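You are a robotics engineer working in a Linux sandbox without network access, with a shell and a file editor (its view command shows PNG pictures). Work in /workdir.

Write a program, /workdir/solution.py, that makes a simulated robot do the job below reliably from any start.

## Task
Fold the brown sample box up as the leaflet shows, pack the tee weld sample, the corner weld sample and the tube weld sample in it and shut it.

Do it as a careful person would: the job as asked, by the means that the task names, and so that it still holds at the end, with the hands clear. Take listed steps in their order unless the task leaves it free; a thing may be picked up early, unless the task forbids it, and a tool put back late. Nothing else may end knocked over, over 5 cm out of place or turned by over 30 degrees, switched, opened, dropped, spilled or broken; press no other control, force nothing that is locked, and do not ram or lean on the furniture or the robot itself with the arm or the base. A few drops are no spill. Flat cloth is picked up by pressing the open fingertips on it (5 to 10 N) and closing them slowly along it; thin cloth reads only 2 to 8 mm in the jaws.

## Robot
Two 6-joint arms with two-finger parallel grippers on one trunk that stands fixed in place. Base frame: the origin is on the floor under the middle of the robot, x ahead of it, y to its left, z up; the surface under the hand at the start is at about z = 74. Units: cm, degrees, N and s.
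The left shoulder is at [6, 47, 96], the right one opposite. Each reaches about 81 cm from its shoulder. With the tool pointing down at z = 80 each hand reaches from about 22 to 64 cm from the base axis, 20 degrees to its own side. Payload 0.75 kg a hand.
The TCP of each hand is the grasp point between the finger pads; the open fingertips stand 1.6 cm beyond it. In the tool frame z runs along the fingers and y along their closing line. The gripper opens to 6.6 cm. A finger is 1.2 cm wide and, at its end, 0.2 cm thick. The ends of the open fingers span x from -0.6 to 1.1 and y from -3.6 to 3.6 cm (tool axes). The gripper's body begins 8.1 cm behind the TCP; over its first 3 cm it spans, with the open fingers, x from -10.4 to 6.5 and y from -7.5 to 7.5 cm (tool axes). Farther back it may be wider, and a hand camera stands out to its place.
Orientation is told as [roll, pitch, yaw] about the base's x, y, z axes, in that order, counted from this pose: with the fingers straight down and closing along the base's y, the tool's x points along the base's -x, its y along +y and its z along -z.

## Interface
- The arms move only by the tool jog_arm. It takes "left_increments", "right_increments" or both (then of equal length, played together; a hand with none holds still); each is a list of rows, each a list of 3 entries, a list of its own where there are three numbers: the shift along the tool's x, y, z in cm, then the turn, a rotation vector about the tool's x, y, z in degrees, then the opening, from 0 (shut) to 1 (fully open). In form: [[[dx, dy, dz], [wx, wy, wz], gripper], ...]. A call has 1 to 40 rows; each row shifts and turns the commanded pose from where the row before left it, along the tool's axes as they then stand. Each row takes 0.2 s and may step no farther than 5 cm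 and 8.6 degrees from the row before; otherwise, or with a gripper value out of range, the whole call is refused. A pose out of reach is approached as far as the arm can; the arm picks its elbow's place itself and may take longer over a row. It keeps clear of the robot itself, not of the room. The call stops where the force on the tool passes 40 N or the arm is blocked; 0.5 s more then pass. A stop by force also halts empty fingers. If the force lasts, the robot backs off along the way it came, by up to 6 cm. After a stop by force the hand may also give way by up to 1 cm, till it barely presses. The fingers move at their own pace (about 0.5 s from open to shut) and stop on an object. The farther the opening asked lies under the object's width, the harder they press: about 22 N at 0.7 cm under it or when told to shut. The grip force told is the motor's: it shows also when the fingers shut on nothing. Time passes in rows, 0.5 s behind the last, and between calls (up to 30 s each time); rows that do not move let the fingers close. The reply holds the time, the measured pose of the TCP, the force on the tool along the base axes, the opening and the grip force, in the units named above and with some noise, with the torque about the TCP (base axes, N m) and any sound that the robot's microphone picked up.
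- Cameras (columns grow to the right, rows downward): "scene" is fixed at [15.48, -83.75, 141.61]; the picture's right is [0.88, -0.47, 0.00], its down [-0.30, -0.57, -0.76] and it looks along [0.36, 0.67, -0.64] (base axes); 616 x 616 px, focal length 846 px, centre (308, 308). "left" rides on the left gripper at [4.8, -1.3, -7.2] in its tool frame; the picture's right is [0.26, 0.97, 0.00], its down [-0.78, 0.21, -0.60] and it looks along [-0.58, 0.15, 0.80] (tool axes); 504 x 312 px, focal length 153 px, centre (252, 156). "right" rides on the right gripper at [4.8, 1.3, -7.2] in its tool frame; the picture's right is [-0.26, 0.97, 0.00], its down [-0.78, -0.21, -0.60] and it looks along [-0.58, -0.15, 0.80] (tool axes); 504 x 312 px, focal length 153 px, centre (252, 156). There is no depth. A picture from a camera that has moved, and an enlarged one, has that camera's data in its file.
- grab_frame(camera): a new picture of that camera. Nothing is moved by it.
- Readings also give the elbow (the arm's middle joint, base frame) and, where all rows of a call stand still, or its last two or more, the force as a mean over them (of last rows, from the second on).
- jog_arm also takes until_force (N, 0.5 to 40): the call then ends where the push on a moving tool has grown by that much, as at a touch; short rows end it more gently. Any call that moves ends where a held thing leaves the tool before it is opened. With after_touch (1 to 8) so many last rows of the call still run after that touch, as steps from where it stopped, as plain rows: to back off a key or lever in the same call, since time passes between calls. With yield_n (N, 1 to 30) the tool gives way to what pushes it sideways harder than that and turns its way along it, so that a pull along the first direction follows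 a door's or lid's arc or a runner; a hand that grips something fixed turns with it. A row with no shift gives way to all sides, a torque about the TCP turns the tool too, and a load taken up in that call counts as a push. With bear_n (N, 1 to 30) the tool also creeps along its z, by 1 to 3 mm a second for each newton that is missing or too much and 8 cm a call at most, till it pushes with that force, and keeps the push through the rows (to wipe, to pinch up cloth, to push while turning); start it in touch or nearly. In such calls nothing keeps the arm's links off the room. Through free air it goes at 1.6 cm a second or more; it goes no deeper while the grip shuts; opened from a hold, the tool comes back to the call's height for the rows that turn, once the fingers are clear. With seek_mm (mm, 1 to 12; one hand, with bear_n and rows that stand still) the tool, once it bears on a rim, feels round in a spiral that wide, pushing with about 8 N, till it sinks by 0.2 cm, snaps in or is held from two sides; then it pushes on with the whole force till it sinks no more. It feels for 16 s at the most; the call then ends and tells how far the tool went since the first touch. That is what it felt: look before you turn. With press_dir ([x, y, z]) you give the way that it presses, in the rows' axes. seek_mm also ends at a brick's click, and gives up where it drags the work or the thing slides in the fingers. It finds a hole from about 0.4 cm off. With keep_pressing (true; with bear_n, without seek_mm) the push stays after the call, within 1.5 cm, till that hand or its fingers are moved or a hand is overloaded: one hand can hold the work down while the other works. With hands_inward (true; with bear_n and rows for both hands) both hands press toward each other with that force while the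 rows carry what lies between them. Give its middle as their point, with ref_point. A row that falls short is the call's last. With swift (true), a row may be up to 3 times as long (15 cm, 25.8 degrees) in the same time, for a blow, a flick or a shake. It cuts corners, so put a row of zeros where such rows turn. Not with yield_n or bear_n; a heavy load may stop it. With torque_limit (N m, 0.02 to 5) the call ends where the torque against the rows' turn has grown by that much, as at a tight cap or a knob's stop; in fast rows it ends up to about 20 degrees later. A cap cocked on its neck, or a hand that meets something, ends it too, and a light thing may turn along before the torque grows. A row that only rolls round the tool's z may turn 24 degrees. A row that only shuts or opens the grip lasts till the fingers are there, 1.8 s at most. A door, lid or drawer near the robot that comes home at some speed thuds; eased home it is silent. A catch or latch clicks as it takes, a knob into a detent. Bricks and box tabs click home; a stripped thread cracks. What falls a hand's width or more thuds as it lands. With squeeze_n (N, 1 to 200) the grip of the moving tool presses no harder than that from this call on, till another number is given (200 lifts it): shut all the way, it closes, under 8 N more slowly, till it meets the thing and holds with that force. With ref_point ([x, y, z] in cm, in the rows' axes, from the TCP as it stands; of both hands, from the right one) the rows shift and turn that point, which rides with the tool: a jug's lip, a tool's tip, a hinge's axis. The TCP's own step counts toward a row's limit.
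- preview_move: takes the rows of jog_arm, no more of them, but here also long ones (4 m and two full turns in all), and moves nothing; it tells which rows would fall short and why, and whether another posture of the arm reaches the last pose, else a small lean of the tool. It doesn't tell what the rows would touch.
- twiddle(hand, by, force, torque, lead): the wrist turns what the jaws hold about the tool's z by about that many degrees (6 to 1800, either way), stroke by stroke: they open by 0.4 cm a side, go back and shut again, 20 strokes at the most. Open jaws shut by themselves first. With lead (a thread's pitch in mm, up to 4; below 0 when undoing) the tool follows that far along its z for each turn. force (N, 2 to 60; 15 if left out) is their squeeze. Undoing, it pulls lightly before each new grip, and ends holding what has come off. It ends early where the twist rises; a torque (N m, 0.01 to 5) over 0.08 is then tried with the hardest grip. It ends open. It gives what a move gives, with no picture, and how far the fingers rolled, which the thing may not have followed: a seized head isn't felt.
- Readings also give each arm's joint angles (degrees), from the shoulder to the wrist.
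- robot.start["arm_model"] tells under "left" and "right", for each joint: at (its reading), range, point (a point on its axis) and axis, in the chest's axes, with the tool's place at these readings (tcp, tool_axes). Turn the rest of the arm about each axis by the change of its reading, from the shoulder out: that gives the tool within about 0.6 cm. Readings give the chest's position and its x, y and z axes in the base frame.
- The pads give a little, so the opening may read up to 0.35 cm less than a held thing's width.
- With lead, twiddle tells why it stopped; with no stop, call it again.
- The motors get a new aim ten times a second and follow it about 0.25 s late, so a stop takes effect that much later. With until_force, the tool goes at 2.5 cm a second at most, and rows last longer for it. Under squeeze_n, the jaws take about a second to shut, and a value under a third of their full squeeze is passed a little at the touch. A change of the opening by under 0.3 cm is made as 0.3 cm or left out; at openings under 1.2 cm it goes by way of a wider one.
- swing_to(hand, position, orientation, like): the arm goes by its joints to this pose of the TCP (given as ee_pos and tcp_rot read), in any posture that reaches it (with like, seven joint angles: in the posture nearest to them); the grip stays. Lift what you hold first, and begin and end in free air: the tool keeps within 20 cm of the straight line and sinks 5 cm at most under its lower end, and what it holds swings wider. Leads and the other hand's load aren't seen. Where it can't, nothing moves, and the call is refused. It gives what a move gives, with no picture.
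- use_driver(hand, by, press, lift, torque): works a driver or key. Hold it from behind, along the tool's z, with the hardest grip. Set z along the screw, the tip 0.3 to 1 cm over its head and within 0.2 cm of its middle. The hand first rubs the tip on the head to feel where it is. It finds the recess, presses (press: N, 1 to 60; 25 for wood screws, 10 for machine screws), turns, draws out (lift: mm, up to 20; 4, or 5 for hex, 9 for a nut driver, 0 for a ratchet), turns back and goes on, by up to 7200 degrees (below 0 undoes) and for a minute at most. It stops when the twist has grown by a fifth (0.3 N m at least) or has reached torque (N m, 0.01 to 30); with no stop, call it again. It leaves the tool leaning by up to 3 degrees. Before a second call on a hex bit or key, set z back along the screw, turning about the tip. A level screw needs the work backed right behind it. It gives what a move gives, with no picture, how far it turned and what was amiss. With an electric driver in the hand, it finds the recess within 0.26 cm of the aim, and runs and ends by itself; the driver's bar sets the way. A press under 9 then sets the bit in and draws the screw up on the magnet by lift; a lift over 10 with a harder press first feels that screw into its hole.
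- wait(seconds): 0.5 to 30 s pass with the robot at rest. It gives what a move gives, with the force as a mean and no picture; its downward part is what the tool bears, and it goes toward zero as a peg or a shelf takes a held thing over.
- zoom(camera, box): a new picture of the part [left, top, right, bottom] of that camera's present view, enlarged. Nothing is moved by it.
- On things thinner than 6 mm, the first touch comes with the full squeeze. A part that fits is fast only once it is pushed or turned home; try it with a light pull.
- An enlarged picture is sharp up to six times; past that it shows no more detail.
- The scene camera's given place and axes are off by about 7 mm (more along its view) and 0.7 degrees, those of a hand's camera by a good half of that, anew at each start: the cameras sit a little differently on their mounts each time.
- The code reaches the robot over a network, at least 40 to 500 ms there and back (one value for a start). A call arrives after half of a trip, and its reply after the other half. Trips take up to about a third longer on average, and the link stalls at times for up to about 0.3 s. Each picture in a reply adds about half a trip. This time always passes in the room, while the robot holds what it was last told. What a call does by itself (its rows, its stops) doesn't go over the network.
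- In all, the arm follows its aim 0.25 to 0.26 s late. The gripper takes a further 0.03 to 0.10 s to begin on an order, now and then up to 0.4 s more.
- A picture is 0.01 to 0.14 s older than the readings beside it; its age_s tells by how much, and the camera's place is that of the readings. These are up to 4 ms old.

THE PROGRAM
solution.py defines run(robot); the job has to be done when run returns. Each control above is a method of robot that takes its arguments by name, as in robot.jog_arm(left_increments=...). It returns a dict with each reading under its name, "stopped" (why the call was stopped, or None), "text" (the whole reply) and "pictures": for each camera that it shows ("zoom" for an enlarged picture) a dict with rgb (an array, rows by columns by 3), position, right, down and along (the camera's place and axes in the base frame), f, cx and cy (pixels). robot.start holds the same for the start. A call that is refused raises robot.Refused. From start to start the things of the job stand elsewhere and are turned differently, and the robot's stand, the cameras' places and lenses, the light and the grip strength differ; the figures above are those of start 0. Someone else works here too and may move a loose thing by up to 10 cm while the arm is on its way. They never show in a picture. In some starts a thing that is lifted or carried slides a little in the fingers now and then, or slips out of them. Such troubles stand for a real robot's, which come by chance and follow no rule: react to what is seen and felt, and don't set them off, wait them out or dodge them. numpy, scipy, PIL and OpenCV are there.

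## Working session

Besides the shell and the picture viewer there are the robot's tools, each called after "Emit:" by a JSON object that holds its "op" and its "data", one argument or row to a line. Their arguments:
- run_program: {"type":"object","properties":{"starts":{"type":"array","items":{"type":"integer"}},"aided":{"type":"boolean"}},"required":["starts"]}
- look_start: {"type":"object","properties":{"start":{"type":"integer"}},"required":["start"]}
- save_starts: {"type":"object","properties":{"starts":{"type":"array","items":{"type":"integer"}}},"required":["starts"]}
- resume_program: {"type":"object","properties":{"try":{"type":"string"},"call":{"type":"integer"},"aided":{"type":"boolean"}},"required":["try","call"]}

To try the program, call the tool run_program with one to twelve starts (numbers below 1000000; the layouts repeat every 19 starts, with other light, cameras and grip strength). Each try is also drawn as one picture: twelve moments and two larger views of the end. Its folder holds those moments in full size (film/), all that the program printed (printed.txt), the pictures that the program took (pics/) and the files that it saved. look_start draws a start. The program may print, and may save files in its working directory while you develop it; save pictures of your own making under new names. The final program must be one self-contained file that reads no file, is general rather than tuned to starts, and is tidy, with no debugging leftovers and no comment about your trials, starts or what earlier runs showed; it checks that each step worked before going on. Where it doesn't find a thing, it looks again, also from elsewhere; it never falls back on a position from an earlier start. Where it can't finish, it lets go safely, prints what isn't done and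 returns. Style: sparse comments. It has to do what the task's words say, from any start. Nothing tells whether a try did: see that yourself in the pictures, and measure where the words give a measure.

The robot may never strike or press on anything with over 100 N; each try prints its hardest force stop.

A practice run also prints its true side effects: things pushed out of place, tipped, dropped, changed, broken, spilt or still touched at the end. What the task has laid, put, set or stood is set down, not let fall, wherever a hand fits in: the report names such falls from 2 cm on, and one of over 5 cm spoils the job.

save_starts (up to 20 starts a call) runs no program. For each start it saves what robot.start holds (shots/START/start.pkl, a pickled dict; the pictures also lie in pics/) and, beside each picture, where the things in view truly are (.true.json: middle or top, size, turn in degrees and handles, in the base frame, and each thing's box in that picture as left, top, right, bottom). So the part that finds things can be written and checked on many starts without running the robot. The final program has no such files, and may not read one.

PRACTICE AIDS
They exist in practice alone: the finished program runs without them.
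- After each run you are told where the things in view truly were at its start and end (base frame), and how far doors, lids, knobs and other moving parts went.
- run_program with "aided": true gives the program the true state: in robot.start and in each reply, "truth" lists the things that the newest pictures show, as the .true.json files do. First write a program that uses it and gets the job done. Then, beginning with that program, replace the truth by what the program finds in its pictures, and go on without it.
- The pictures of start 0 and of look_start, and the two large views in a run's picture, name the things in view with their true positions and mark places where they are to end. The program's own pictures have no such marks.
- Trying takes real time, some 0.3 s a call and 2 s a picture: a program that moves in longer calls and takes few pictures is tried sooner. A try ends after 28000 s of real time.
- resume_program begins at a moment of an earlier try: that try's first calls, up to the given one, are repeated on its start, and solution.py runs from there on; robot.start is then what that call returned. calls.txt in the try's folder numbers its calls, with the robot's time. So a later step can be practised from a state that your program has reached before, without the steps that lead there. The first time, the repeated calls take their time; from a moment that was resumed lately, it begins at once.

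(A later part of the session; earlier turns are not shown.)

```bash
cd /workdir && sed -n 790,1190p solution.py
```

```text
    """The least gap between two sets of balls, over any leading axes."""
    far = (a[..., :3]**2).sum(-1)[..., None] + (b[..., :3]**2).sum(-1)[..., None, :] - 2 * a[..., :3] @ b[..., :3].swapaxes(-1, -2)
    return (np.sqrt(np.maximum(far, 0)) - a[..., 3:] - b[..., None, :, 3]).min((-1, -2), initial=99)


def as_balls(points, radius=0.3):
    return np.concatenate([points, np.full((*points.shape[:-1], 1), radius)], -1)


def in_step(free):
    """The quickest way through a table of which steps of two routes may be held at once, or None."""
    ways = {(0, 0): [(0, 0)]}
    for i, j in np.argwhere(free):
        before = [ways[k] for k in ((i - 1, j - 1), (i - 1, j), (i, j - 1)) if k in ways]
        if before:
            ways[i, j] = min(before, key=len) + [(i, j)]
    return ways.get((free.shape[0] - 1, free.shape[1] - 1))


def any_angle(name, low, high):
    return [{name: a} for a in range(low, high + 1, 8)]


class Ways:
    """All kinds of a hand's way through waypoints (p, R, opening, push) in the box's axes, and what each kind costs.
    check picks the waypoints to try for room; card gives, for each of them, points of card that go along."""

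    def __init__(self, way, cost, *choices, check=slice(None), card=np.zeros((1, 0, 3))):
        self.way, self.kinds, self.card = way, list(product(*choices)), card
        self.cost = np.array([cost(*kind) for kind in self.kinds], float)
        ways = [way(*kind) for kind in self.kinds]
        self.p, self.R, self.grip, self.push = (np.array([[point[i] for point in way] for way in ways], float)[:, check] for i in range(4))


def tip_holds(spots, away):
    """The shut fingertips press the card on the table."""
    def way(spot, lean, towards, facing):
        R = tool(away + towards + facing, lean, away + towards)
        return [(vec(*spot, 2 * HALF_CARD + lowest(R) + z), R, 0, -force * UP) for z, force in ((5, 0), (1, 0), (0, 0), (0, 16))]

    return Ways(way, lambda spot, lean, towards, facing: 0.005 * lean - 0.3 * cos(facing),
                spots, (12, 26, 40), range(-90, 91, 30), range(0, 360, 45), check=slice(-1, None))


def watch_way(side, distance, facing, lean):
    return [(MIDDLE + bearing(side) * distance + UP * 16, tool(side + facing, lean, side), 1, NO_PUSH)]


WATCHES = Ways(watch_way, lambda side, distance, facing, lean: distance / 16 - lean / 60 + 0.3 * (facing == 0),
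               range(0, 360, 30), (15, 22, 29, 38), (0, 70, -70), (0, 18))


class Bench:
    def __init__(self, robot):
        self.robot, self.rig, self.rng = robot, Rig(robot), np.random.default_rng(0)
        self.box = self.anchor = self.holding = self.scene = None
        self.leaflet, self.table, self.sightings, self.surveyed = np.zeros((0, 4)), None, [], []
        self.samples, self.places, self.doubts, self.locked = {}, {}, [], []
        self.creased, self.handled, self.whim, self.press = set(), set(), 0, 7

    def inland(self, points):
        """How far points lie within the table's edges."""
        return -(points[..., :2] @ self.table[:, :2].T + self.table[:, 2]).max(-1)

    def room(self, bodies):
        """Clearance of an arm from the table, the robot's stand and the leaflet."""
        (x, y, z, radius), foot = np.moveaxis(bodies, -1, 0), self.rig['left'].shoulder
        stand = np.hypot(np.maximum(x - 17.5, 0), np.maximum(z - 83.5, 0)) - radius
        post = np.hypot(np.hypot(x - foot[0], np.abs(y) - foot[1]), np.maximum(z - foot[2] - 2, 0)) - 10.5 - radius
        return np.min([stand.min((-1, -2)), post[..., :len(HAND_BALLS)].min((-1, -2)), (z - radius)[..., 0, 6:].min(-1) - TABLE,
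                       apart(bodies[..., 0, :, :], self.leaflet)], 0)

    def card_balls(self, box=None, above=-1):
        points = (box or self.box).spots() if self.box else np.zeros((0, 3))
        return as_balls(points[points[:, 2] > TABLE + above])

    def postures(self, hand, ways):
        """The kinds of a way that a hand can take, the arm's balls along each, and the margin that each leaves."""
        arm, B = self.rig[hand], self.box.axes
        q = arm.solve(self.box.world(ways.p), B @ ways.R)
        ease = arm.ease(q).min(1) * (np.abs(np.diff(q, axis=1)) < (120, 120, 120, 60, 120, 120)).all((1, 2))
        kinds = np.flatnonzero(ease > 0)
        q, push = q[kinds], ways.push[kinds] @ B.T
        bodies, ease = arm.bodies(q, ways.grip[kinds], push), np.minimum(ease[kinds], arm.ease(arm.commanded(q, push)).min(1) + 2)
        backing = np.where(push[..., 2] < -5, self.inland(self.box.world(ways.p[kinds])) - 1, 99)
        beside = apart(bodies[:, :, 0, 6:], as_balls(self.box.world(ways.card)))
        room = np.concatenate([self.room(some) for some in np.array_split(bodies, len(bodies) // 60 + 1)])
        margins = np.min([ease / 4, room.min(1), backing.min(1), beside.min(1)], 0)
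        return kinds[margins > 0], bodies[margins > 0], margins[margins > 0]

    def share(self, ways, holds=None, touching=False, hands=HANDS):
        """The margin, the working hand, the kind of its way and that of the other hand's hold, at their best; or None."""
        best, choice = -np.inf, None
        for hand in hands:
            kinds, swept, margins = self.postures(hand, ways)
            costs = ways.cost[kinds] - 0.1 * np.minimum(margins, 6) + self.whim * self.rng.random(len(kinds))
            margins, spots, rooms, prices = np.minimum(margins, 3), [0], np.array([3]), 0
            if holds and len(kinds):
                spots, held, rooms = self.postures(OTHER[hand], holds)
                held, prices = held[:, -1], holds.cost[spots] + self.whim * self.rng.random(len(spots))
                if not touching:
                    rooms = np.min([rooms] + [apart(held[:, 0], card) + spare for card, spare in (
                        (self.card_balls(above=1), 1.5), (self.card_balls(above=6), 0.7), (as_balls(self.box.world(ways.card.reshape(-1, 3))), -3))], 0)
                if self.holding and self.holding[0] != hand:
                    p, R = self.holding[1][-1][:2]
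                    prices = prices - ((length(holds.p[spots, -1] - p) < 0.01) & (np.abs(holds.R[spots, -1] - R).max((1, 2)) < 0.01))
            for i in np.argsort(costs - margins)[:10 * bool(len(spots))]:
                least = np.minimum(rooms, margins[i])
                if holds and (least - prices).max() - costs[i] > best:
                    least = np.minimum(least, apart(held, np.concatenate(swept[i], 1)).min(1))
                scores = np.where(least > 0, least - prices - costs[i], -np.inf)
                k = scores.argmax()
                if scores[k] > best:
                    best, choice = scores[k], (least[k], hand, ways.kinds[kinds[i]], holds and holds.kinds[spots[k]])
        return choice

    def agree(self, *plan):
        choice = self.share(*plan)
        if not choice:
            raise Cramped(*plan)
        return choice[1:]

    def route(self, arm, p, R, rise, back):
        """Joint angles along a way that goes up and out to the arm's own side, across by the joints, and back down."""
        def leg(p, R, near):
            top = vec(*p[:2], max(p[2], TABLE + rise))
            return [arm.ik(point, R, near) for point in [p] + [top] * int(top[2] > p[2]) + [top + vec(0, arm.side * back, 0)] * (back > 0)]

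        knots = leg(*arm.goal, arm.q + arm.offset) + leg(p, R, arm.solve(p, R))[::-1]
        if any(q is None for q in knots):
            return None
        route = knots[:1]
        for a, b in zip(knots, knots[1:]):
            P, Q = arm.fk(np.linspace(a, b, 5))
            n = max(length(np.diff(P, axis=0)).max(), length(turn_of(Q[:-1].swapaxes(1, 2) @ Q[1:])).max() / 3.5)
            route += list(np.linspace(a, b, int(np.ceil(n)) + 1)[1:])
        return np.array(route)

    def routes(self, hand, goal, card):
        """A hand's routes that keep clear of the room and the card, with the arm's balls along them."""
        arm, found = self.rig[hand], []
        if goal is None:
            return [([None], arm.bodies(arm.q + arm.offset, arm.grip, arm.push)[None])]
        for back in (0, 7, 15):
            clear = []
            for rise in (0, 7, 10, 14, 19, 25):
                route = self.route(arm, *goal[:2], rise, back) if len(clear) < 2 else None
                if route is not None:
                    balls = arm.bodies(route, max(arm.grip, goal[2]))
                    gaps = np.c_[self.room(balls) - 1, apart(balls[:, 0], card) - 1, balls[:, 0, 0, 2] - TABLE - 5, arm.ease(route) / 4 - 1]
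                    if (gaps > np.minimum(np.minimum(gaps[0], gaps[-1]), 0.5) - 0.4).all():
                        clear.append((route, balls))
            found += clear
        return found

    def travel(self, **goals):
        """Takes hands through free air to (p, R, opening), given in the base frame."""
        card, best = self.card_balls(), None
        pairs = product(*[self.routes(h, goals.get(h), card) for h in HANDS])
        for (left, a), (right, b) in sorted(pairs, key=lambda pair: max(len(route) for route, _ in pair)):
            if best is None or max(len(left), len(right)) < len(best):
                gaps = apart(a[:, None], b).min(-1)
                steps = in_step(gaps > min(2.5, gaps[0, 0] - 0.3, gaps[-1, -1] - 0.3))
                if steps and (best is None or len(steps) < len(best)):
                    best = [{'left': left[i], 'right': right[j]} for i, j in steps]
        if best is None:
            raise Trouble('there is no free way for the hands')
        self.rig.play({h: [(*self.rig[h].fk(step[h]), goals[h][2], np.zeros(3)) for step in best[1:] or best] for h in goals}, free=True, swift=True)

    def aside(self, hand):
        side = self.rig[hand].side
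        return vec(28, 32 * side, TABLE + 20), tool(80 * side), 1

    def reach(self, **goals):
        """Like travel, but where no way is free the hands draw back first."""
        try:
            self.travel(**goals)
        except Trouble as trouble:
            if 'free way' not in str(trouble):
                raise
            self.travel(**{h: self.aside(h) for h in goals})
            self.travel(**goals)

    def hover(self, **goals):
        self.reach(**{h: (self.box.world(p), self.box.axes @ R, grip) for h, (p, R, grip, *_) in goals.items()})

    def go(self, step=1.5, spin=6., free=False, rest=0, gently=False, **ways):
        """Moves hands through waypoints (p, R, opening, push) given in the box's axes; None keeps a value."""
        B = self.box.axes
        maps = (self.box.world, lambda R: B @ R, float, lambda f: B @ vec(*f))
        ways = {h: [[None if v is None else f(v) for v, f in zip(point, maps)] for point in (way if isinstance(way, list) else [way])]
                for h, way in ways.items()}
        self.rig.move(ways, step, spin, free, rest, gently=gently)
        if self.anchor:  # the card goes along with the fingertip that holds it down
            hand, before = self.anchor
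            self.anchor = (hand, self.rig[hand].pose()[0])
            self.box = Box(self.box.place + (self.anchor[1] - before) * [1, 1, 0], self.box.angles)

    def tip(self, hand):
        return self.box.local(self.rig[hand].pose()[0])

    def view(self, camera):
        arm = self.rig.arms.get(camera)
        view = View(self.robot.grab_frame(camera=camera)['pictures'][camera], arm)
        view.eye, view.axes = view.pose(arm.mount, arm.offset) if arm else self.scene or view.given
        return view

    def relook(self, hoped=()):
        """Finds the box afresh, with those angles that the step in hand has left in doubt. Gives how far off it was."""
        views, expected = [self.view(camera) for camera in (*HANDS, 'scene')], self.box.bent(dict(hoped))
        slack = [any_angle(name, int(a) - 48, int(a) + 24) for name, a in expected.angles.items() if abs(a) > 10 and name not in self.locked]
        anything, fits = self.doubts + [STANCES] * bool(self.locked) + slack, []
        passes = [(None, 14, self.doubts), ({}, 14, self.doubts), (None, 4, []), ({}, 14, anything)]
        if expected.angles['lid'] > 20:
            passes.append(({'base': 0, 'back': 44, 'lid': 40}, 14, anything))
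        for sought, first, doubts in passes:
            box = expected if sought is None else search_box(views, expected.bent(sought))
            doubted = {name for options in doubts or self.doubts for option in options for name in option}
            for reaches in ((first, first // 2 + 1), (min(first, 6), 3, 2)):
                for options in doubts:
                    box = likeliest(views, [box] + [box.bent(option) for option in options])
                loose = {k: 8 if k in doubted else 2 for k in CREASES if (box.angles[k] or k in doubted) and k not in self.locked}
                box, matched, missed = place_box(views, box, loose, reaches=reaches)
            fits.append(((missed + 20) / (matched + 1), box))
            if missed < 0.15 * (matched - 50):
                break
        misfit, box = min(fits, key=lambda fit: fit[0] * (1 if fit is fits[0] else 1.3))
        if misfit > (0.45 if self.doubts or box.off(expected.place) > 1 else 1.5):
            raise Trouble('the box is not to be seen as it should be')
        self.box, self.doubts = box, []
        return box.off(expected.place)

    def let_go(self):
        if self.holding:
            hand, hold = self.holding
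            shift = (self.tip(hand) - hold[-1][0]) * [1, 1, 0]
            self.anchor = self.holding = None
            self.go(**{hand: [(p + shift, *rest) for p, *rest in hold[-2::-1]]})

    def set_up(self, ways, holds=WATCHES):
        """Shares out a step, brings one hand to its start and the other to hold or watch, and looks again."""
        hand, kind, grip = self.agree(ways, holds)
        other, start, hold = OTHER[hand], ways.way(*kind)[0], holds.way(*grip)
        if self.holding and self.holding[0] == other and all(map(np.allclose, self.holding[1][-1], hold[-1])):
            try:
                self.hover(**{hand: start})
            except Trouble:
                self.let_go()
        else:
            self.let_go()
        if not self.holding:
            self.hover(**{hand: start, other: hold[0]})
        if self.relook() > 2:
            raise Trouble('the box has moved')
        if len(hold) > 1 and not self.holding:
            self.go(**{other: hold[1]}, free=True)
            self.anchor, self.holding = (other, self.rig[other].pose()[0]), (other, hold)
            self.go(**{other: hold[2:]}, step=0.5)
        return hand, *kind

    def withdraw(self):
        """Eases off, lets go of whatever the jaws hold and takes the hands up and away."""
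        self.anchor = self.holding = self.rig.carrying = None
        for h, arm in self.rig.arms.items():
            p, R = arm.pose()
            if p[2] < TABLE + 15:
                grip = min(1, arm.gap / SPAN + 0.3) if arm.grip < 0.1 and arm.gap > 0.12 else arm.grip
                try:
                    self.rig.move({h: [(p, R, None, np.zeros(3)), (None, None, grip), (), (p - 3 * R[:, 2],), (p - 3 * R[:, 2] + 4 * UP,)]})
                except Trouble:
                    continue
        self.travel(**{h: self.aside(h) for h in HANDS})
        if self.rig.adrift:
            self.rig.restate()

    def recover(self):
        """Draws back after trouble and finds the box again; if that fails it stays in doubt."""
        self.doubts = self.doubts or [[]]
        for step in (self.withdraw, self.relook):
            try:
                step()
            except Trouble:
                continue


class Surveyor(Bench):
    def sight(self, view, box):
        """Corrects a view's pose by the flat blank. Gives how surely, or None if the blank isn't where it should be."""
        pose = (view.eye, view.axes)
        _, cover, matched, missed = place_camera(view, box)
        if matched > 50 and missed < 0.12 * matched:
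            return cover
        view.eye, view.axes = pose

    def find_blank(self, views):
        best = (100, None)
        for box in blank_guesses(views):
            score = 0
            for view in views:
                pose = (view.eye, view.axes)
                _, _, matched, missed = place_camera(view, box)
                view.eye, view.axes = pose
                score += max(matched - 2 * missed, 0)
            best = max(best, (score, box), key=lambda b: b[0])
        return best[1]

    def find_things(self):
        """Finds the flat blank and the leaflet, from other places too if need be."""
        views = [View(self.robot.start['pictures'][camera], self.rig.arms.get(camera)) for camera in ('scene', *HANDS)]
        for x, y, facing in ((28, 32, 80), (28, 14, 0), (30, 36, 150), (28, 32, 80)):
            self.box = self.find_blank(views)
            if self.box:
                for view in views:
                    self.sight(view, self.box)
                self.leaflet = find_leaflet(views)
                if len(self.leaflet):
                    return
            self.travel(**{h: (vec(x, y * arm.side, TABLE + 27), tool(facing * arm.side), 1) for h, arm in self.rig.arms.items()})
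            views = [self.view(camera) for camera in ('scene', *HANDS)]
        if not self.box:
            raise Trouble('could not find the blank')

    def outlooks(self, hand, count):
        """Postures from which a hand's camera sees much of the blank, unlike each other and in a short round."""
        arm, draw = self.rig[hand], partial(self.rng.uniform, size=1500)
        R = np.array(list(map(tool, draw(-110, 110) + 90 * arm.side, draw(0, 35), draw(0, 360))))
        p = self.box.world(MIDDLE) + np.outer(draw(8, 18), UP) + rz(90 * arm.side + draw(-70, 70))[..., 0] * draw(0, 28)[:, None]
        q = arm.solve(p, R)
        fit = np.flatnonzero((arm.ease(q) > 10) & (self.room(arm.bodies(np.nan_to_num(q), 1)) > 3))
        if len(fit) < count:
            raise Trouble('the %s hand cannot look at the blank' % hand)
        rim = self.box.world(np.concatenate([panel.corners for panel in PANELS.values()]))
        d = (rim - (p + R @ arm.camera[0])[:, None]) @ R @ arm.camera[1]
        u, v = np.moveaxis(d[..., :2] / np.maximum(d[..., 2:], 0.1), -1, 0)
        seen = (np.abs(u) < 1.55) & (v > -0.97) & ((v < -0.3) | (np.abs(u) < 0.3) & (v < 0.5))
        fit = sorted(fit, key=lambda i: -(seen[i] / np.maximum(length(d[i]), 22)).sum())[:max(len(fit) // 4, count)]
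        chosen = fit[:1]
        while len(chosen) < count:
            chosen.append(max(fit, key=lambda i: length((q[chosen] - q[i]) * [2, 2, 2, 1, 1, 0.5]).min()))
        return [(p[i], R[i], 1) for i in sorted(chosen, key=lambda i: q[i, 5], reverse=bool(q[chosen, 5].mean() < arm.q[5]))]

    def survey(self, count):
        """Looks at the flat blank from several sides, which also tells how the arms and cameras truly sit."""
        before, sightings = self.view('scene'), []
        for h in HANDS:
            for i, goal in enumerate(self.outlooks(h, count)):
                self.reach(**{h: goal}, **({} if i else {OTHER[h]: self.aside(OTHER[h])}))
                view = self.view(h)
                sightings.append((view, self.sight(view, self.box), len(self.surveyed)))
        self.travel(**{h: self.aside(h) for h in HANDS})
        after = self.view('scene')
        changed = (before.kind * after.kind < 0).sum() / max(after.card.sum(), 1)
        sightings = [s for s in sightings if s[1] is not None]
        if changed > 0.02 or any(sum(s[0].arm.name == h for s in sightings) < count / 2 for h in HANDS):
            return None
        self.sightings += sightings
        self.surveyed = calibrate(self.rig.arms, self.sightings, self.surveyed + [self.box])
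        self.box, views = self.surveyed[-1], [view for view, _, _ in sightings]
        for arm in self.rig.arms.values():
            arm.goal = arm.pose()
        for view in views:
            view.eye, view.axes = view.pose(view.arm.mount, view.arm.offset)
        place_camera(after, self.box, 1.2, 1.2)
        self.scene = (after.eye, after.axes)
        return views + [after] + [self.view(h) for h in HANDS]

    def take_stock(self, count):
        for _ in range(4):
            try:
                views = self.survey(count)
                if views:
                    return views
            except Trouble:
                self.recover()
                self.doubts = []
            self.box = self.find_blank([self.view(camera) for camera in ('scene', *HANDS)]) or self.box
        raise Trouble('could not get a steady look at the blank')

    def spot_samples(self, views, sought=None, within=99):
        """Notes the samples that the views show on the table, or near the sought one. A sample that has been handled keeps its name."""
        def needed(name, place):
            here = {other for other, old in self.samples.items() if length(old[:2] - place[:2]) < 2.5}
            if name in here:
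                return 0.42 if name in self.handled else 0.48
            return 9 if (here | {name} - {sought}) & self.handled else 0.6 if sought else 0.5

        allowed = (self.inland(GRID) > 0) & (length(GRID[..., :2]) < 80) & (gap_to(self.leaflet, GRID) > 5)
        found = find_samples(views, self.box, allowed & (length(GRID[..., :2] - self.samples.get(sought, UP)[:2]) < within), needed)
        for name, place in found.items():
            for other, old in list(self.samples.items()):
                if other not in found and length(old[:2] - place[:2]) < 2.5:
                    self.samples[other] = self.samples.get(name)
            self.samples = {k: v for k, v in self.samples.items() if v is not None}
        self.samples.update(found)
        return found


# ---------------------------------------------------------------- the tray

SIDES = (1, -1)
FLIPS = (1, -1)
```

```bash
cd /workdir && sed -n 1190,1530p solution.py
```

```text
FLIPS = (1, -1)
TILTS = (0, 10, -10, 20, -20)
EARS = [(name, s) for s in (-1, 1) for name in ('back ear', 'front ear')]
WALLS = {name: 88 for name in [('side', 1), ('side', -1), *EARS]}
TRAY = {name: 90 for name in ('front', 'top', 'inner', ('side', 1), ('side', -1), ('front ear', 1), ('front ear', -1))}
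FRONT_STANCES = [{'front': f, 'top': t, 'inner': i} for f, t, i in product(range(35, 96, 12), range(0, 91, 15), range(0, 91, 15))]
STANCES = [{'base': 0, 'back': a} for a in range(0, 72, 8)] + [{'base': a, 'back': 0} for a in range(24, 72, 8)]
TILT_STEPS = vec(0, 14, 32, 62, 92)
DRAG_SPOTS = {'base': list(product((-6, 0, 6), (-3, 3))), 'lid': list(product((-6, 0, 6), (12, 17))), 'front': list(product((-6, 0, 6), [-7.6])),
              ('side', -1): [(-11, 0)], ('side', 1): [(11, 0)]}


def resistance(width, angle, radius):
    """The force, at this radius, that bends a fresh crease of this width to the angle."""
    return 0.0165 * width * min(angle, 9 + 0.4 * angle) / radius


class Plane:
    """The upright plane across a crease: u runs outward from the crease, z up."""

    def __init__(self, origin, outward, flip, tilt):
        self.origin, self.outward, self.out, self.flip, self.tilt = vec(*origin, 0), outward, bearing(outward), flip, tilt
        self.floor = 0.11 + 0.5 * abs(sin(tilt))

    def vector(self, u, z):
        return self.out * u + UP * z

    def finger(self, u, z, lean=8, gap=SPAN, push=(0, 0), outer=True):
        """The waypoint that puts the outer (or inner) fingertip at (u, z), the jaws closing in this plane."""
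        R = tool(self.outward + 90 * self.flip, lean, self.outward) @ ry(self.tilt * self.flip)
        p = self.origin + self.vector(u, z) + self.vector(-cos(lean), sin(lean)) * gap / 2 * (1 if outer else -1)
        return p, R, gap / SPAN, self.vector(*push)

    def outer(self, box, arm):
        """Where the outer fingertip is, as (u, z)."""
        p, R = arm.pose()
        tips = box.local([p + R[:, 1] * arm.gap / 2, p - R[:, 1] * arm.gap / 2]) - self.origin
        return vec(*max((tip @ self.out, tip[2]) for tip in tips))

    def under_edge(self, reach, steps):
        """The outer finger leads a panel's edge up: per step the angle, how far the tip reaches below the edge, and the push."""
        return [self.finger(reach + 0.5, z) for z in (5, self.floor)] + [
            self.finger(reach * cos(a) + 0.15 * sin(a) - 0.14 * below, self.floor + reach * sin(a) - below, push=(-force, 0)) for a, below, force in steps]

    def on_face(self, radius, angle, force=0):
        c, s = cos(angle), sin(angle)
        return self.finger(radius * c - 0.15 * s, self.floor + radius * s + 0.15 * c, push=(-force * s, force * c))


def plane_ways(way, origins, outward, tilts=TILTS, check=slice(None, None, 2), dislike=0.04):
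    planes = [Plane(origin, outward, flip, tilt) for origin, flip, tilt in product(origins, FLIPS, tilts)]
    return Ways(way, lambda plane: abs(plane.tilt) * dislike, planes, check=check)


class Folder(Surveyor):
    def pick_edge(self, hand, plane, reach, angle, force):
        """Lifts a flat panel by friction on its cut edge, so that it stays off the table when let go. Gives the table's height."""
        arm, start = self.rig[hand], reach + 0.4
        self.go(**{hand: plane.finger(start + 0.3, 1.3)}, free=True)
        for depth in (0.5, 0.9):
            self.go(**{hand: plane.finger(start + 0.3, plane.floor - depth)}, step=0.5)
            table = plane.outer(self.box, arm)[1]
            if table > plane.floor - depth + 0.25:
                break
        depth = np.clip(arm.fk(arm.q + arm.give(arm.q, 5 * UP))[0][2] - arm.fk(arm.q)[0][2], 0.3, 0.65)
        self.go(**{hand: plane.finger(start - 0.6, table - depth, 8, SPAN - 1.2, (-force - 1, 0))}, rest=2)
        self.go(**{hand: plane.finger(start - 0.65, table + 0.6, 8, SPAN - 1.2, (-force - 1, 0))}, step=0.11, gently=True)
        way = [plane.finger(start - 0.6 - reach * (1 - cos(a)) - a / 150, table + reach * sin(a), 8, SPAN - 1.2, (-force * cos(a), 0))
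               for a in np.linspace(14, angle, 6)]
        self.go(**{hand: way}, step=reach / 20, gently=True)
        self.go(**{hand: [plane.finger(reach * cos(0.7 * angle) + 0.3, reach * sin(0.8 * angle)), plane.finger(reach + 0.6, 1.5)]}, step=0.8)
        return table

    def side_way(self, plane):
        steps = ((7, 0.5, 2), (14, 0.7, 3), (22, 0.85, 3), (32, 1, 3), (45, 1.2, 2.8), (60, 1.2, 2.2), (75, 1.1, 2))
        return plane.under_edge(HEIGHT, steps) + [plane.on_face(2.9, a, force) for a, force in ((90, 2), (105, 2), (120, 2), (135, 2.5), (150, 4))]

    def side_plan(self, s):
        return (plane_ways(self.side_way, [(s * SIDE_X, 0)], 90 - 90 * s, TILTS[:3], slice(1, None, 3), 0.15),
                tip_holds([(-3 * s, 0), (-6 * s, 0)], 90 + 90 * s))

    def fold_side(self, s):
        """Folds a side well past upright and holds it there a while, so that it springs back to upright."""
        hand, plane = self.set_up(*self.side_plan(s))
        name, way, peak, table = ('side', s), self.side_way(plane), 150, 0
        if self.box.angles[name] < 10:
            self.doubts = [any_angle(name, 0, 40)]
            table = self.pick_edge(hand, plane, HEIGHT, 42, min(5.6 + 1.5 * self.whim, 7))
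            self.relook({name: 14})
            if self.box.angles[name] < 8:
                return
        self.doubts = [[{name: a, ('front ear', s): -20 * (a > 70), ('back ear', s): -20 * (a > 70)} for a in range(0, 121, 8)]]
        holder, hold = self.holding
        self.go(**{hand: way[1], holder: (vec(*self.tip(holder)[:2], hold[-1][0][2]),)}, step=0.6)
        self.go(**{hand: way[2:]}, step=0.5)
        for force in (6, 8, 10, 12, 14, 14, 14):
            u, z = plane.outer(self.box, self.rig[hand])
            angle = np.degrees(np.arctan2(z - table - HALF_CARD, u)) % 360
            if angle > peak - 2:
                break
            self.go(**{hand: plane.on_face(2.9, peak, force)}, rest=3)
        self.go(**{hand: plane.on_face(2.9, peak, 3)})
        self.rig.wait(15)
        self.creased.add(name)
        self.go(**{hand: [plane.on_face(3, a) for a in (130, 110, 90)] + [plane.finger(2, z) for z in (3.5, 7)]})
        self.relook(self.doubts[0][11])

    def ear_way(self, name, flip, tilt):
        """The jaws take the corner between side and ear, turn with it and squeeze it flat. They rise, to keep the ear off the card."""
        way, radius, s, t = [], 2.7, name[1], PANELS[name].away[1]
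        for a in (min(self.box.angles[name], -32) - 30, -25, 0, 25, 50, 75, 100, 120, 138, 152, 172 if t > 0 else 162):
            along, face = vec(-s * sin(a), t * cos(a), 0), vec(s * cos(a), t * sin(a), 0)
            on_ear = radius * along + np.interp(a, (0, 90, 172), (0.6, 0.5, 0.15)) * face
            on_side = vec(s * np.interp(a, (0, 60, 120, 172), (1.8, 1.3, 0.5, 0.15)), -t * radius, 0)
            across = on_ear - on_side
            towards = np.degrees(np.arctan2(-across[0] * s * t, across[1] * s * t))
            push = -face * resistance(3.4, max(a, 0), radius) * (a < 110)
            way.append((vec(s * SIDE_X, t * EAR_Y, np.interp(a, (-25, 75), (1.1, 2.3))) + (on_ear + on_side) / 2, tool(towards + 90 - 90 * flip, tilt, towards),
                        min(1, length(across) / SPAN), push))
        entry = way[0][0] + vec(s * HEIGHT * max(cos(self.box.angles['side', s]), 0), 0, 0)
        back = [(p, R, grip, NO_PUSH) for p, R, grip, _ in way[-3:-8:-1]]
        return [(entry + UP * z, *way[0][1:]) for z in (4, 0)] + way[1:] + back + [(back[-1][0] + vec(2.5 * s, 0, 4), *back[-1][1:])]

    def ear_plan(self, name):
        s = name[1]
        return (Ways(partial(self.ear_way, name), lambda flip, tilt: (15 - tilt) / 20, FLIPS, (15, 8, 0), check=[1, 3, 5, 7, 9, 11, -1]),
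                tip_holds([(-6 * s, 0), (-6 * s, -9), (-6 * s, 12)], 90 + 90 * s))

    def fold_ear(self, name):
        first = name[0] == 'back ear'
        if first and self.box.angles['side', name[1]] < 64:
            return self.fold_side(name[1])
        hand, *kind = self.set_up(*self.ear_plan(name))
        way = self.ear_way(name, *kind)
        way, back, self.doubts = way[:-6], way[-6:], [any_angle(name, -32, 112)]
        self.go(**{hand: way[1]}, free=True)
        self.go(**{hand: way[2:] + [(None, None, 0)] * first}, step=0.6, rest=2)
        folded = self.rig[hand].gap > 0.4 and length(self.tip(hand) - way[-1][0]) < 2
        self.box = self.box.bent({name: 96 if folded else 0})
        self.go(**{hand: back}, step=1.2)
        self.relook()
        if not folded:
            self.box = self.box.bent({name: min(self.box.angles[name], 30)})

    def right_way(self, s, facing, lean, towards):
        R = tool(facing, lean, 90 - 90 * s + towards)
        return [(vec(s * (SIDE_X + u), 0, z), R, 0, vec(-s * force, 0, 0)) for u, z, force in ((3, 6, 0), (3, 3, 0), (0, 3, 1), (2.5, 3, 0), (2.5, 7, 0))]

    def right_plan(self):
        return *(Ways(partial(self.right_way, s), lambda facing, lean, towards: (lean == 15) * 0.3 - abs(sin(facing)) * 0.3,
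                      range(0, 360, 45), (15, 30), (-45, 0, 45), check=slice(1, 3)) for s in SIDES), True

    def right_sides(self):
        """Pushes both sides upright at once, so that their edges stop the front wall."""
        plan = self.right_plan()
        hand, *kinds = self.agree(*plan)
        ways = {h: ways.way(*kind) for h, ways, kind in zip((hand, OTHER[hand]), plan, kinds)}
        self.let_go()
        self.hover(**{h: way[0] for h, way in ways.items()})
        self.doubts = [any_angle('front', 32, 96)]
        self.relook()
        self.go(**{h: way[1] for h, way in ways.items()}, free=True)
        self.go(**{h: way[2:] for h, way in ways.items()}, step=0.6)
        self.doubts = [any_angle(('side', s), 70, 102) for s in SIDES]
        self.relook()

    def tilt_way(self, name, s, flip, lean):
        """The jaws hold a side and rear the base up about the crease of the front or back wall. Should they slip, the ear stops them."""
        t, crease = PANELS[name].away[1], PANELS[name].pivot
        p, R = vec(s * SIDE_X, 4.2 * t, 2.1), tool(90 * flip, lean, -90 * t)
        way = [(crease + A @ (p - crease), A @ R, 0, vec(0, t * along, -down))
               for A, along, down in zip(rx(-t * TILT_STEPS), (0, 0, 2, 1.5, 0), (0, 0, 7, 7, 2))]
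        return [(p + vec(0, -t, z), R, 0.45, NO_PUSH) for z in (7, 0)] + way

    def tilt_plan(self, name):
        crease, card = PANELS[name].pivot, self.box.local(self.box.spots())
        card = card[card @ PANELS[name].away < 0] - crease
        return Ways(partial(self.tilt_way, name), lambda s, flip, lean: abs(lean - 35) / 20, SIDES, FLIPS, (50, 45, 40, 35, 30),
                    card=crease + card @ rx(PANELS[name].away[1] * np.r_[0, 0, TILT_STEPS])), WATCHES

    def raise_wall(self, name):
        """Creases the front or back wall against the table; it comes up when the base is set down again."""
        hand, *kind = self.set_up(*self.tilt_plan(name))
        way, self.doubts = self.tilt_way(name, *kind), [STANCES if name == 'back' else any_angle(name, 0, 72)]
        self.go(**{hand: [way[1], (*way[2][:2], 0.45)]}, free=True)
        self.go(**{hand: way[2]}, rest=4)
        self.go(**{hand: way[3:]}, spin=4)
        self.rig.wait(10)
        self.go(**{hand: [(*point[:3], NO_PUSH) for point in way[:1:-1]]}, step=1.2, spin=4, rest=2)
        self.go(**{hand: [(None, None, 0.45), (), (), way[1], way[0]]})
        self.relook({name: 44})

    def roll_way(self, plane):
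        """One finger leads the inner wall over and slips off its edge; the other keeps the front wall just short of upright."""
        def lead(front, bent, at, lean, slack, push):
            top, slope = min(0.85 * bent, 90), front + bent
            u, z = (HEIGHT * bearing(front) + 0.68 * bearing(front + top) + at * bearing(slope) + HALF_CARD * bearing(slope - 90))[:2]
            gap = (HALF_CARD - u * sin(front) + z * cos(front)) / sin(front + lean) + slack + (4.2 - z) * max(cos(front + lean), 0)
            return plane.finger(u, z + HALF_CARD, lean, np.clip(gap, 0, SPAN), push, outer=False)

        front, bent = self.box.angles['front'], min(self.box.angles['top'] + self.box.angles['inner'], 100)
        if bent < 62:
            way = [lead(f, max(b, bent), *rest) for f, b, *rest in (
                (min(front, 50) - 10, 0, 2.7, 32, 1.5, (0, 0)), (70, 12, 2.7, 32, 1.5, (-0.7, 0)), (90, 35, 2.7, 32, 1.5, (-1.5, -0.5)),
                (91, 55, 2.9, 30, 1.2, (-1.2, -1)), (89, 70, 2.6, 28, 1.3, (-0.5, -2.5)), (85, 84, 2.5, 25, 1.1, (0.5, -3.5)),
                (85, 102, 2.3, 18, 0.9, (0.5, -4.5)), (86, 120, 2.5, 10, 0.6, (0.5, -5)),
                (88, 138, 2.8, 2, 0.3, (0.5, -5)), (89, 145, 3.3, -4, 0.2, (0.5, -4)))]
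            way.append(plane.finger(-2.85, 0.5 + plane.floor, -4, 3.2, (0, -3), outer=False))
        else:  # the top is creased already: the outer finger has to hold the wall up, and the inner one stays on the card's face
            way = [plane.finger(2.7 * cos(a) + HALF_CARD, 2.7 * sin(a), 44, gap, (-force, 0))
                   for a, gap, force in ((min(front, 55) - 10, SPAN, 0), (70, SPAN, 2), (90, SPAN, 5), (90, 5.4, 5))]
            way += [lead(90, b, 2.5, lean, 0, (-inward, -down)) for b, lean, inward, down in (
                (bent - 10, 30, 5, 0), (bent + 10, 20, 5, 3), (124, 10, 4, 6), (136, 3, 3, 7), (146, 0, 3, 7), (154, -2, 3, 7))]
            way.append(plane.finger(-1.8, 0.5 + plane.floor, -4, 2, (-2, -9), outer=False))
        p, R, grip, _ = way[0]
        way[:0] = [(p + plane.vector(2.2, z), R, grip, NO_PUSH) for z in (5, 0.5)]
        return way + [plane.finger(-0.85, 0.7 + plane.floor, -4, 0.9, push, outer=False) for push in ((-1.5, 0), (0, -30))]

    def roll_plan(self):
        return (plane_ways(self.roll_way, [(x, -WALL_Y) for x in (2, 0, -2)], -90, check=[0, 1, 4, 6, 8, 10, 12, 14]),
                tip_holds([(-2, 4), (2, 4), (-5, 3), (5, 3)], 90))

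    def roll_front(self):
        """Rolls the front wall over the ears, pinches it and presses the tabs into their slots."""
        hand, plane = self.set_up(*self.roll_plan())
        way, arm, stood = self.roll_way(plane)[:-1], self.rig[hand], self.box.angles['front'] > 78
        self.doubts, self.rig.heard, high = [FRONT_STANCES], self.rig.heard * int(stood), np.inf
        self.go(**{hand: way[1]}, free=True)
        for stretch, step in ((way[2:5], 0.5), (way[5:8], 0.5), (way[8:-3], 0.4), (way[-3:-1], 0.4)):
            self.go(**{hand: stretch}, step=step, spin=4)
        for _ in range(3):
            before, high = high, self.tip(hand)[2] - way[-2][0][2]
            if high < 0.25 or before - 0.15 < high < 0.8:
                break
            if high > 2:
                raise Trouble('the inner wall does not go down')
            self.go(**{hand: (self.box.local(arm.goal[0]) - UP * min(high, 0.6),)}, step=0.3)
        self.go(**{hand: [way[-1], (None, None, 0)]}, step=0.15, rest=1)
        for force in (20, 28, 30, 30):
            if self.rig.heard.count('click') < 2 and 0.55 < arm.gap < 3:
                self.go(**{hand: (None, None, None, (0, 0, -force))}, rest=5)
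        p, pinched, clicked = self.tip(hand), 0.55 < arm.gap < 1.2, 'click' in self.rig.heard
        self.go(**{hand: [(p, None, None, NO_PUSH), (None, None, 0.6 if clicked else 1), (), (p + UP * 7,)]})
        if not clicked:
            self.rig.wait(8)
            self.relook()
        if 'click' in self.rig.heard or stood and pinched and self.box.angles['front'] > 78:  # only its tabs can keep the wall upright
            self.box, self.locked, self.doubts = self.box.bent(TRAY), [*TRAY, *EARS], []
            self.relook()

    def drag_way(self, place, hand, spot, facing):
        """A fingertip, pressed on the card, goes along with it to a place."""
        R = self.box.axes.T @ tool(facing, 20, 110 * self.rig[hand].side)
        points = [self.box.local(self.box.towards(place, t).world(spot + UP * (2 * HALF_CARD + lowest(R)))) for t in np.linspace(0, 1, 7)]
        return [(p, R, 0, (0.3 * d / max(length(d), 0.01) - UP) * self.press) for p, d in zip(points, np.gradient(points, axis=0))]

    def stroke(self, place):
        """The fingertips' ways for one drag to a place: with both hands or, if the blank need not turn, with one. Or None."""
        spots, options = [vec(*spot, 0) for name, some in DRAG_SPOTS.items() if self.box.angles.get(name, 0) < 10 for spot in some], []
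        for h in HANDS:
            ways = Ways(partial(self.drag_way, place, h), lambda spot, facing: abs(facing) / 200, spots, (0, 60, -60, 120, -120), check=slice(0, None, 2))
            kinds, bodies, margins = self.postures(h, ways)
            margins = np.minimum(margins, apart(bodies[:, 0, 0], self.card_balls(above=1)))
            options.append([(h, ways.kinds[k], b, min(m, 3), ways.cost[k]) for k, b, m in zip(kinds, bodies, margins) if m > 0])
        best, choice = -np.inf, ()
        for left, right in product(*options):
            spread = length(left[1][0] - right[1][0])
            bonus = min(spread, 24) / 6 - left[4] - right[4]
            if spread > 11 and min(left[3], right[3]) + bonus > best:
                least = min(left[3], right[3], apart(left[2], right[2]).min())
                if least > 0.3 and least + bonus > best:
                    best, choice = least + bonus, (left, right)
        if not choice and abs(wrap(place[2] - self.box.place[2])) < 1:
            choice = sorted(options[0] + options[1], key=lambda o: o[4] - o[3] + length(o[1][0] - MIDDLE) / 5)[:1]
        return {h: self.drag_way(place, h, *kind) for h, kind, *_ in choice}

    def drag_stops(self, place):
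        """The places by which the blank gets to a place without touching the leaflet: straight, or turning where there is room."""
        def leeway(box):
            return min(apart(self.card_balls(box), self.leaflet), 2 * self.inland(box.world(MIDDLE)) - 12)

        goal = Box(place, self.box.angles)
        least, ends = min(leeway(self.box), leeway(goal), 2) - 0.3, [box.world(MIDDLE) for box in (self.box, goal)]
        for shift in sorted(product(range(-9, 10, 3), range(-9, 10, 3), [0]), key=length):
            middle = ends[1] + shift
            turning = [centred(middle, box.place[2]).bent(box.angles) for box in (self.box, goal)]
            for boxes in ([self.box, goal], [self.box, *turning, goal])[int(length(ends[1] - ends[0]) > 10):]:
                if all(leeway(a.towards(b.place, t)) > least for a, b in zip(boxes, boxes[1:]) for t in np.linspace(0, 1, 13)):
                    return [b.place for a, b in zip(boxes, boxes[1:]) if a.off(b.place) > 1]
        raise Trouble('there is no room to turn the blank')

    def drag(self, place):
        """One stroke of the blank's way to a place."""
        stop = (self.drag_stops(place) or [place])[0]
        turn_left = abs(wrap(stop[2] - self.box.place[2]))
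        stops = [self.box.towards(stop, 1 / parts).place for parts in np.ceil(turn_left / 65 + 0.01) + np.arange(3)]
        for stop_now in stops + [centred(Box(stop).world(MIDDLE), self.box.place[2]).place]:
            ways = self.stroke(stop_now)
            if ways:
                break
        else:
            raise Trouble('the hands cannot drag the blank')
        self.let_go()
        self.hover(**{h: (ways[h][0][0] + UP * 6, *ways[h][0][1:]) if h in ways else self.local_aside(h) for h in HANDS})
        if self.relook() > 2:
            raise Trouble('the blank has moved')
        self.go(**{h: (way[0][0] + UP,) for h, way in ways.items()}, free=True)
        self.go(**{h: [way[0][:3], (None, None, None, -self.press * UP)] for h, way in ways.items()}, step=0.5)
        self.go(**ways, step=0.9)
        for _ in range(3):
            misses = {h: (self.box.world(way[-1][0]) - self.rig[h].pose()[0]) * [1, 1, 0] for h, way in ways.items()}
            if max(map(length, misses.values())) > 0.3:
                self.rig.move({h: [(self.rig[h].goal[0] + miss,)] for h, miss in misses.items()}, step=0.8)
        self.go(**{h: [(self.tip(h) + UP * z, None, None, -force * UP) for z, force in ((0, self.press), (1, 0), (8, 0))] for h in ways})
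        wanted, self.box = self.box.off(stop_now), Box(stop_now, self.box.angles)
        if self.relook() > 0.6 * wanted:
            self.press = min(self.press + 2, 12)

    def local_aside(self, hand):
        p, R, grip = self.aside(hand)
        return self.box.local(p), self.box.axes.T @ R, grip


# ---------------------------------------------------------------- the lid

STRADDLE = 6.
LEAVES = [('wing', -1), ('wing', 1), 'flap']
BACK_CREASE = vec(0, WALL_Y, HALF_CARD)
SHUT_KINDS = ((0, 180), (0, 15, -15, 30, -30))
LID_STANCES = [{'back': back, 'lid': lid} for back, lid in product(range(40, 91, 10), range(0, 91, 10))]


def outside(name, radius, **angles):
    """The point of a panel's outer face that lies this far from the middle of its crease, and the way into the panel there."""
    R, t = Box((0, 0, 0), angles).frames()[name]
    return R @ (PANELS[name].pivot + PANELS[name].away * radius - UP * HALF_CARD) + t - UP * TABLE, R[:, 2]


def leaf_crease(name):
    """The middle of the crease of a wing or the flap, and the bearing away from the lid there."""
    return ((0, FLAP_Y), 90) if name == 'flap' else ((name[1] * WING_X, 15.7), 90 - 90 * name[1])
```

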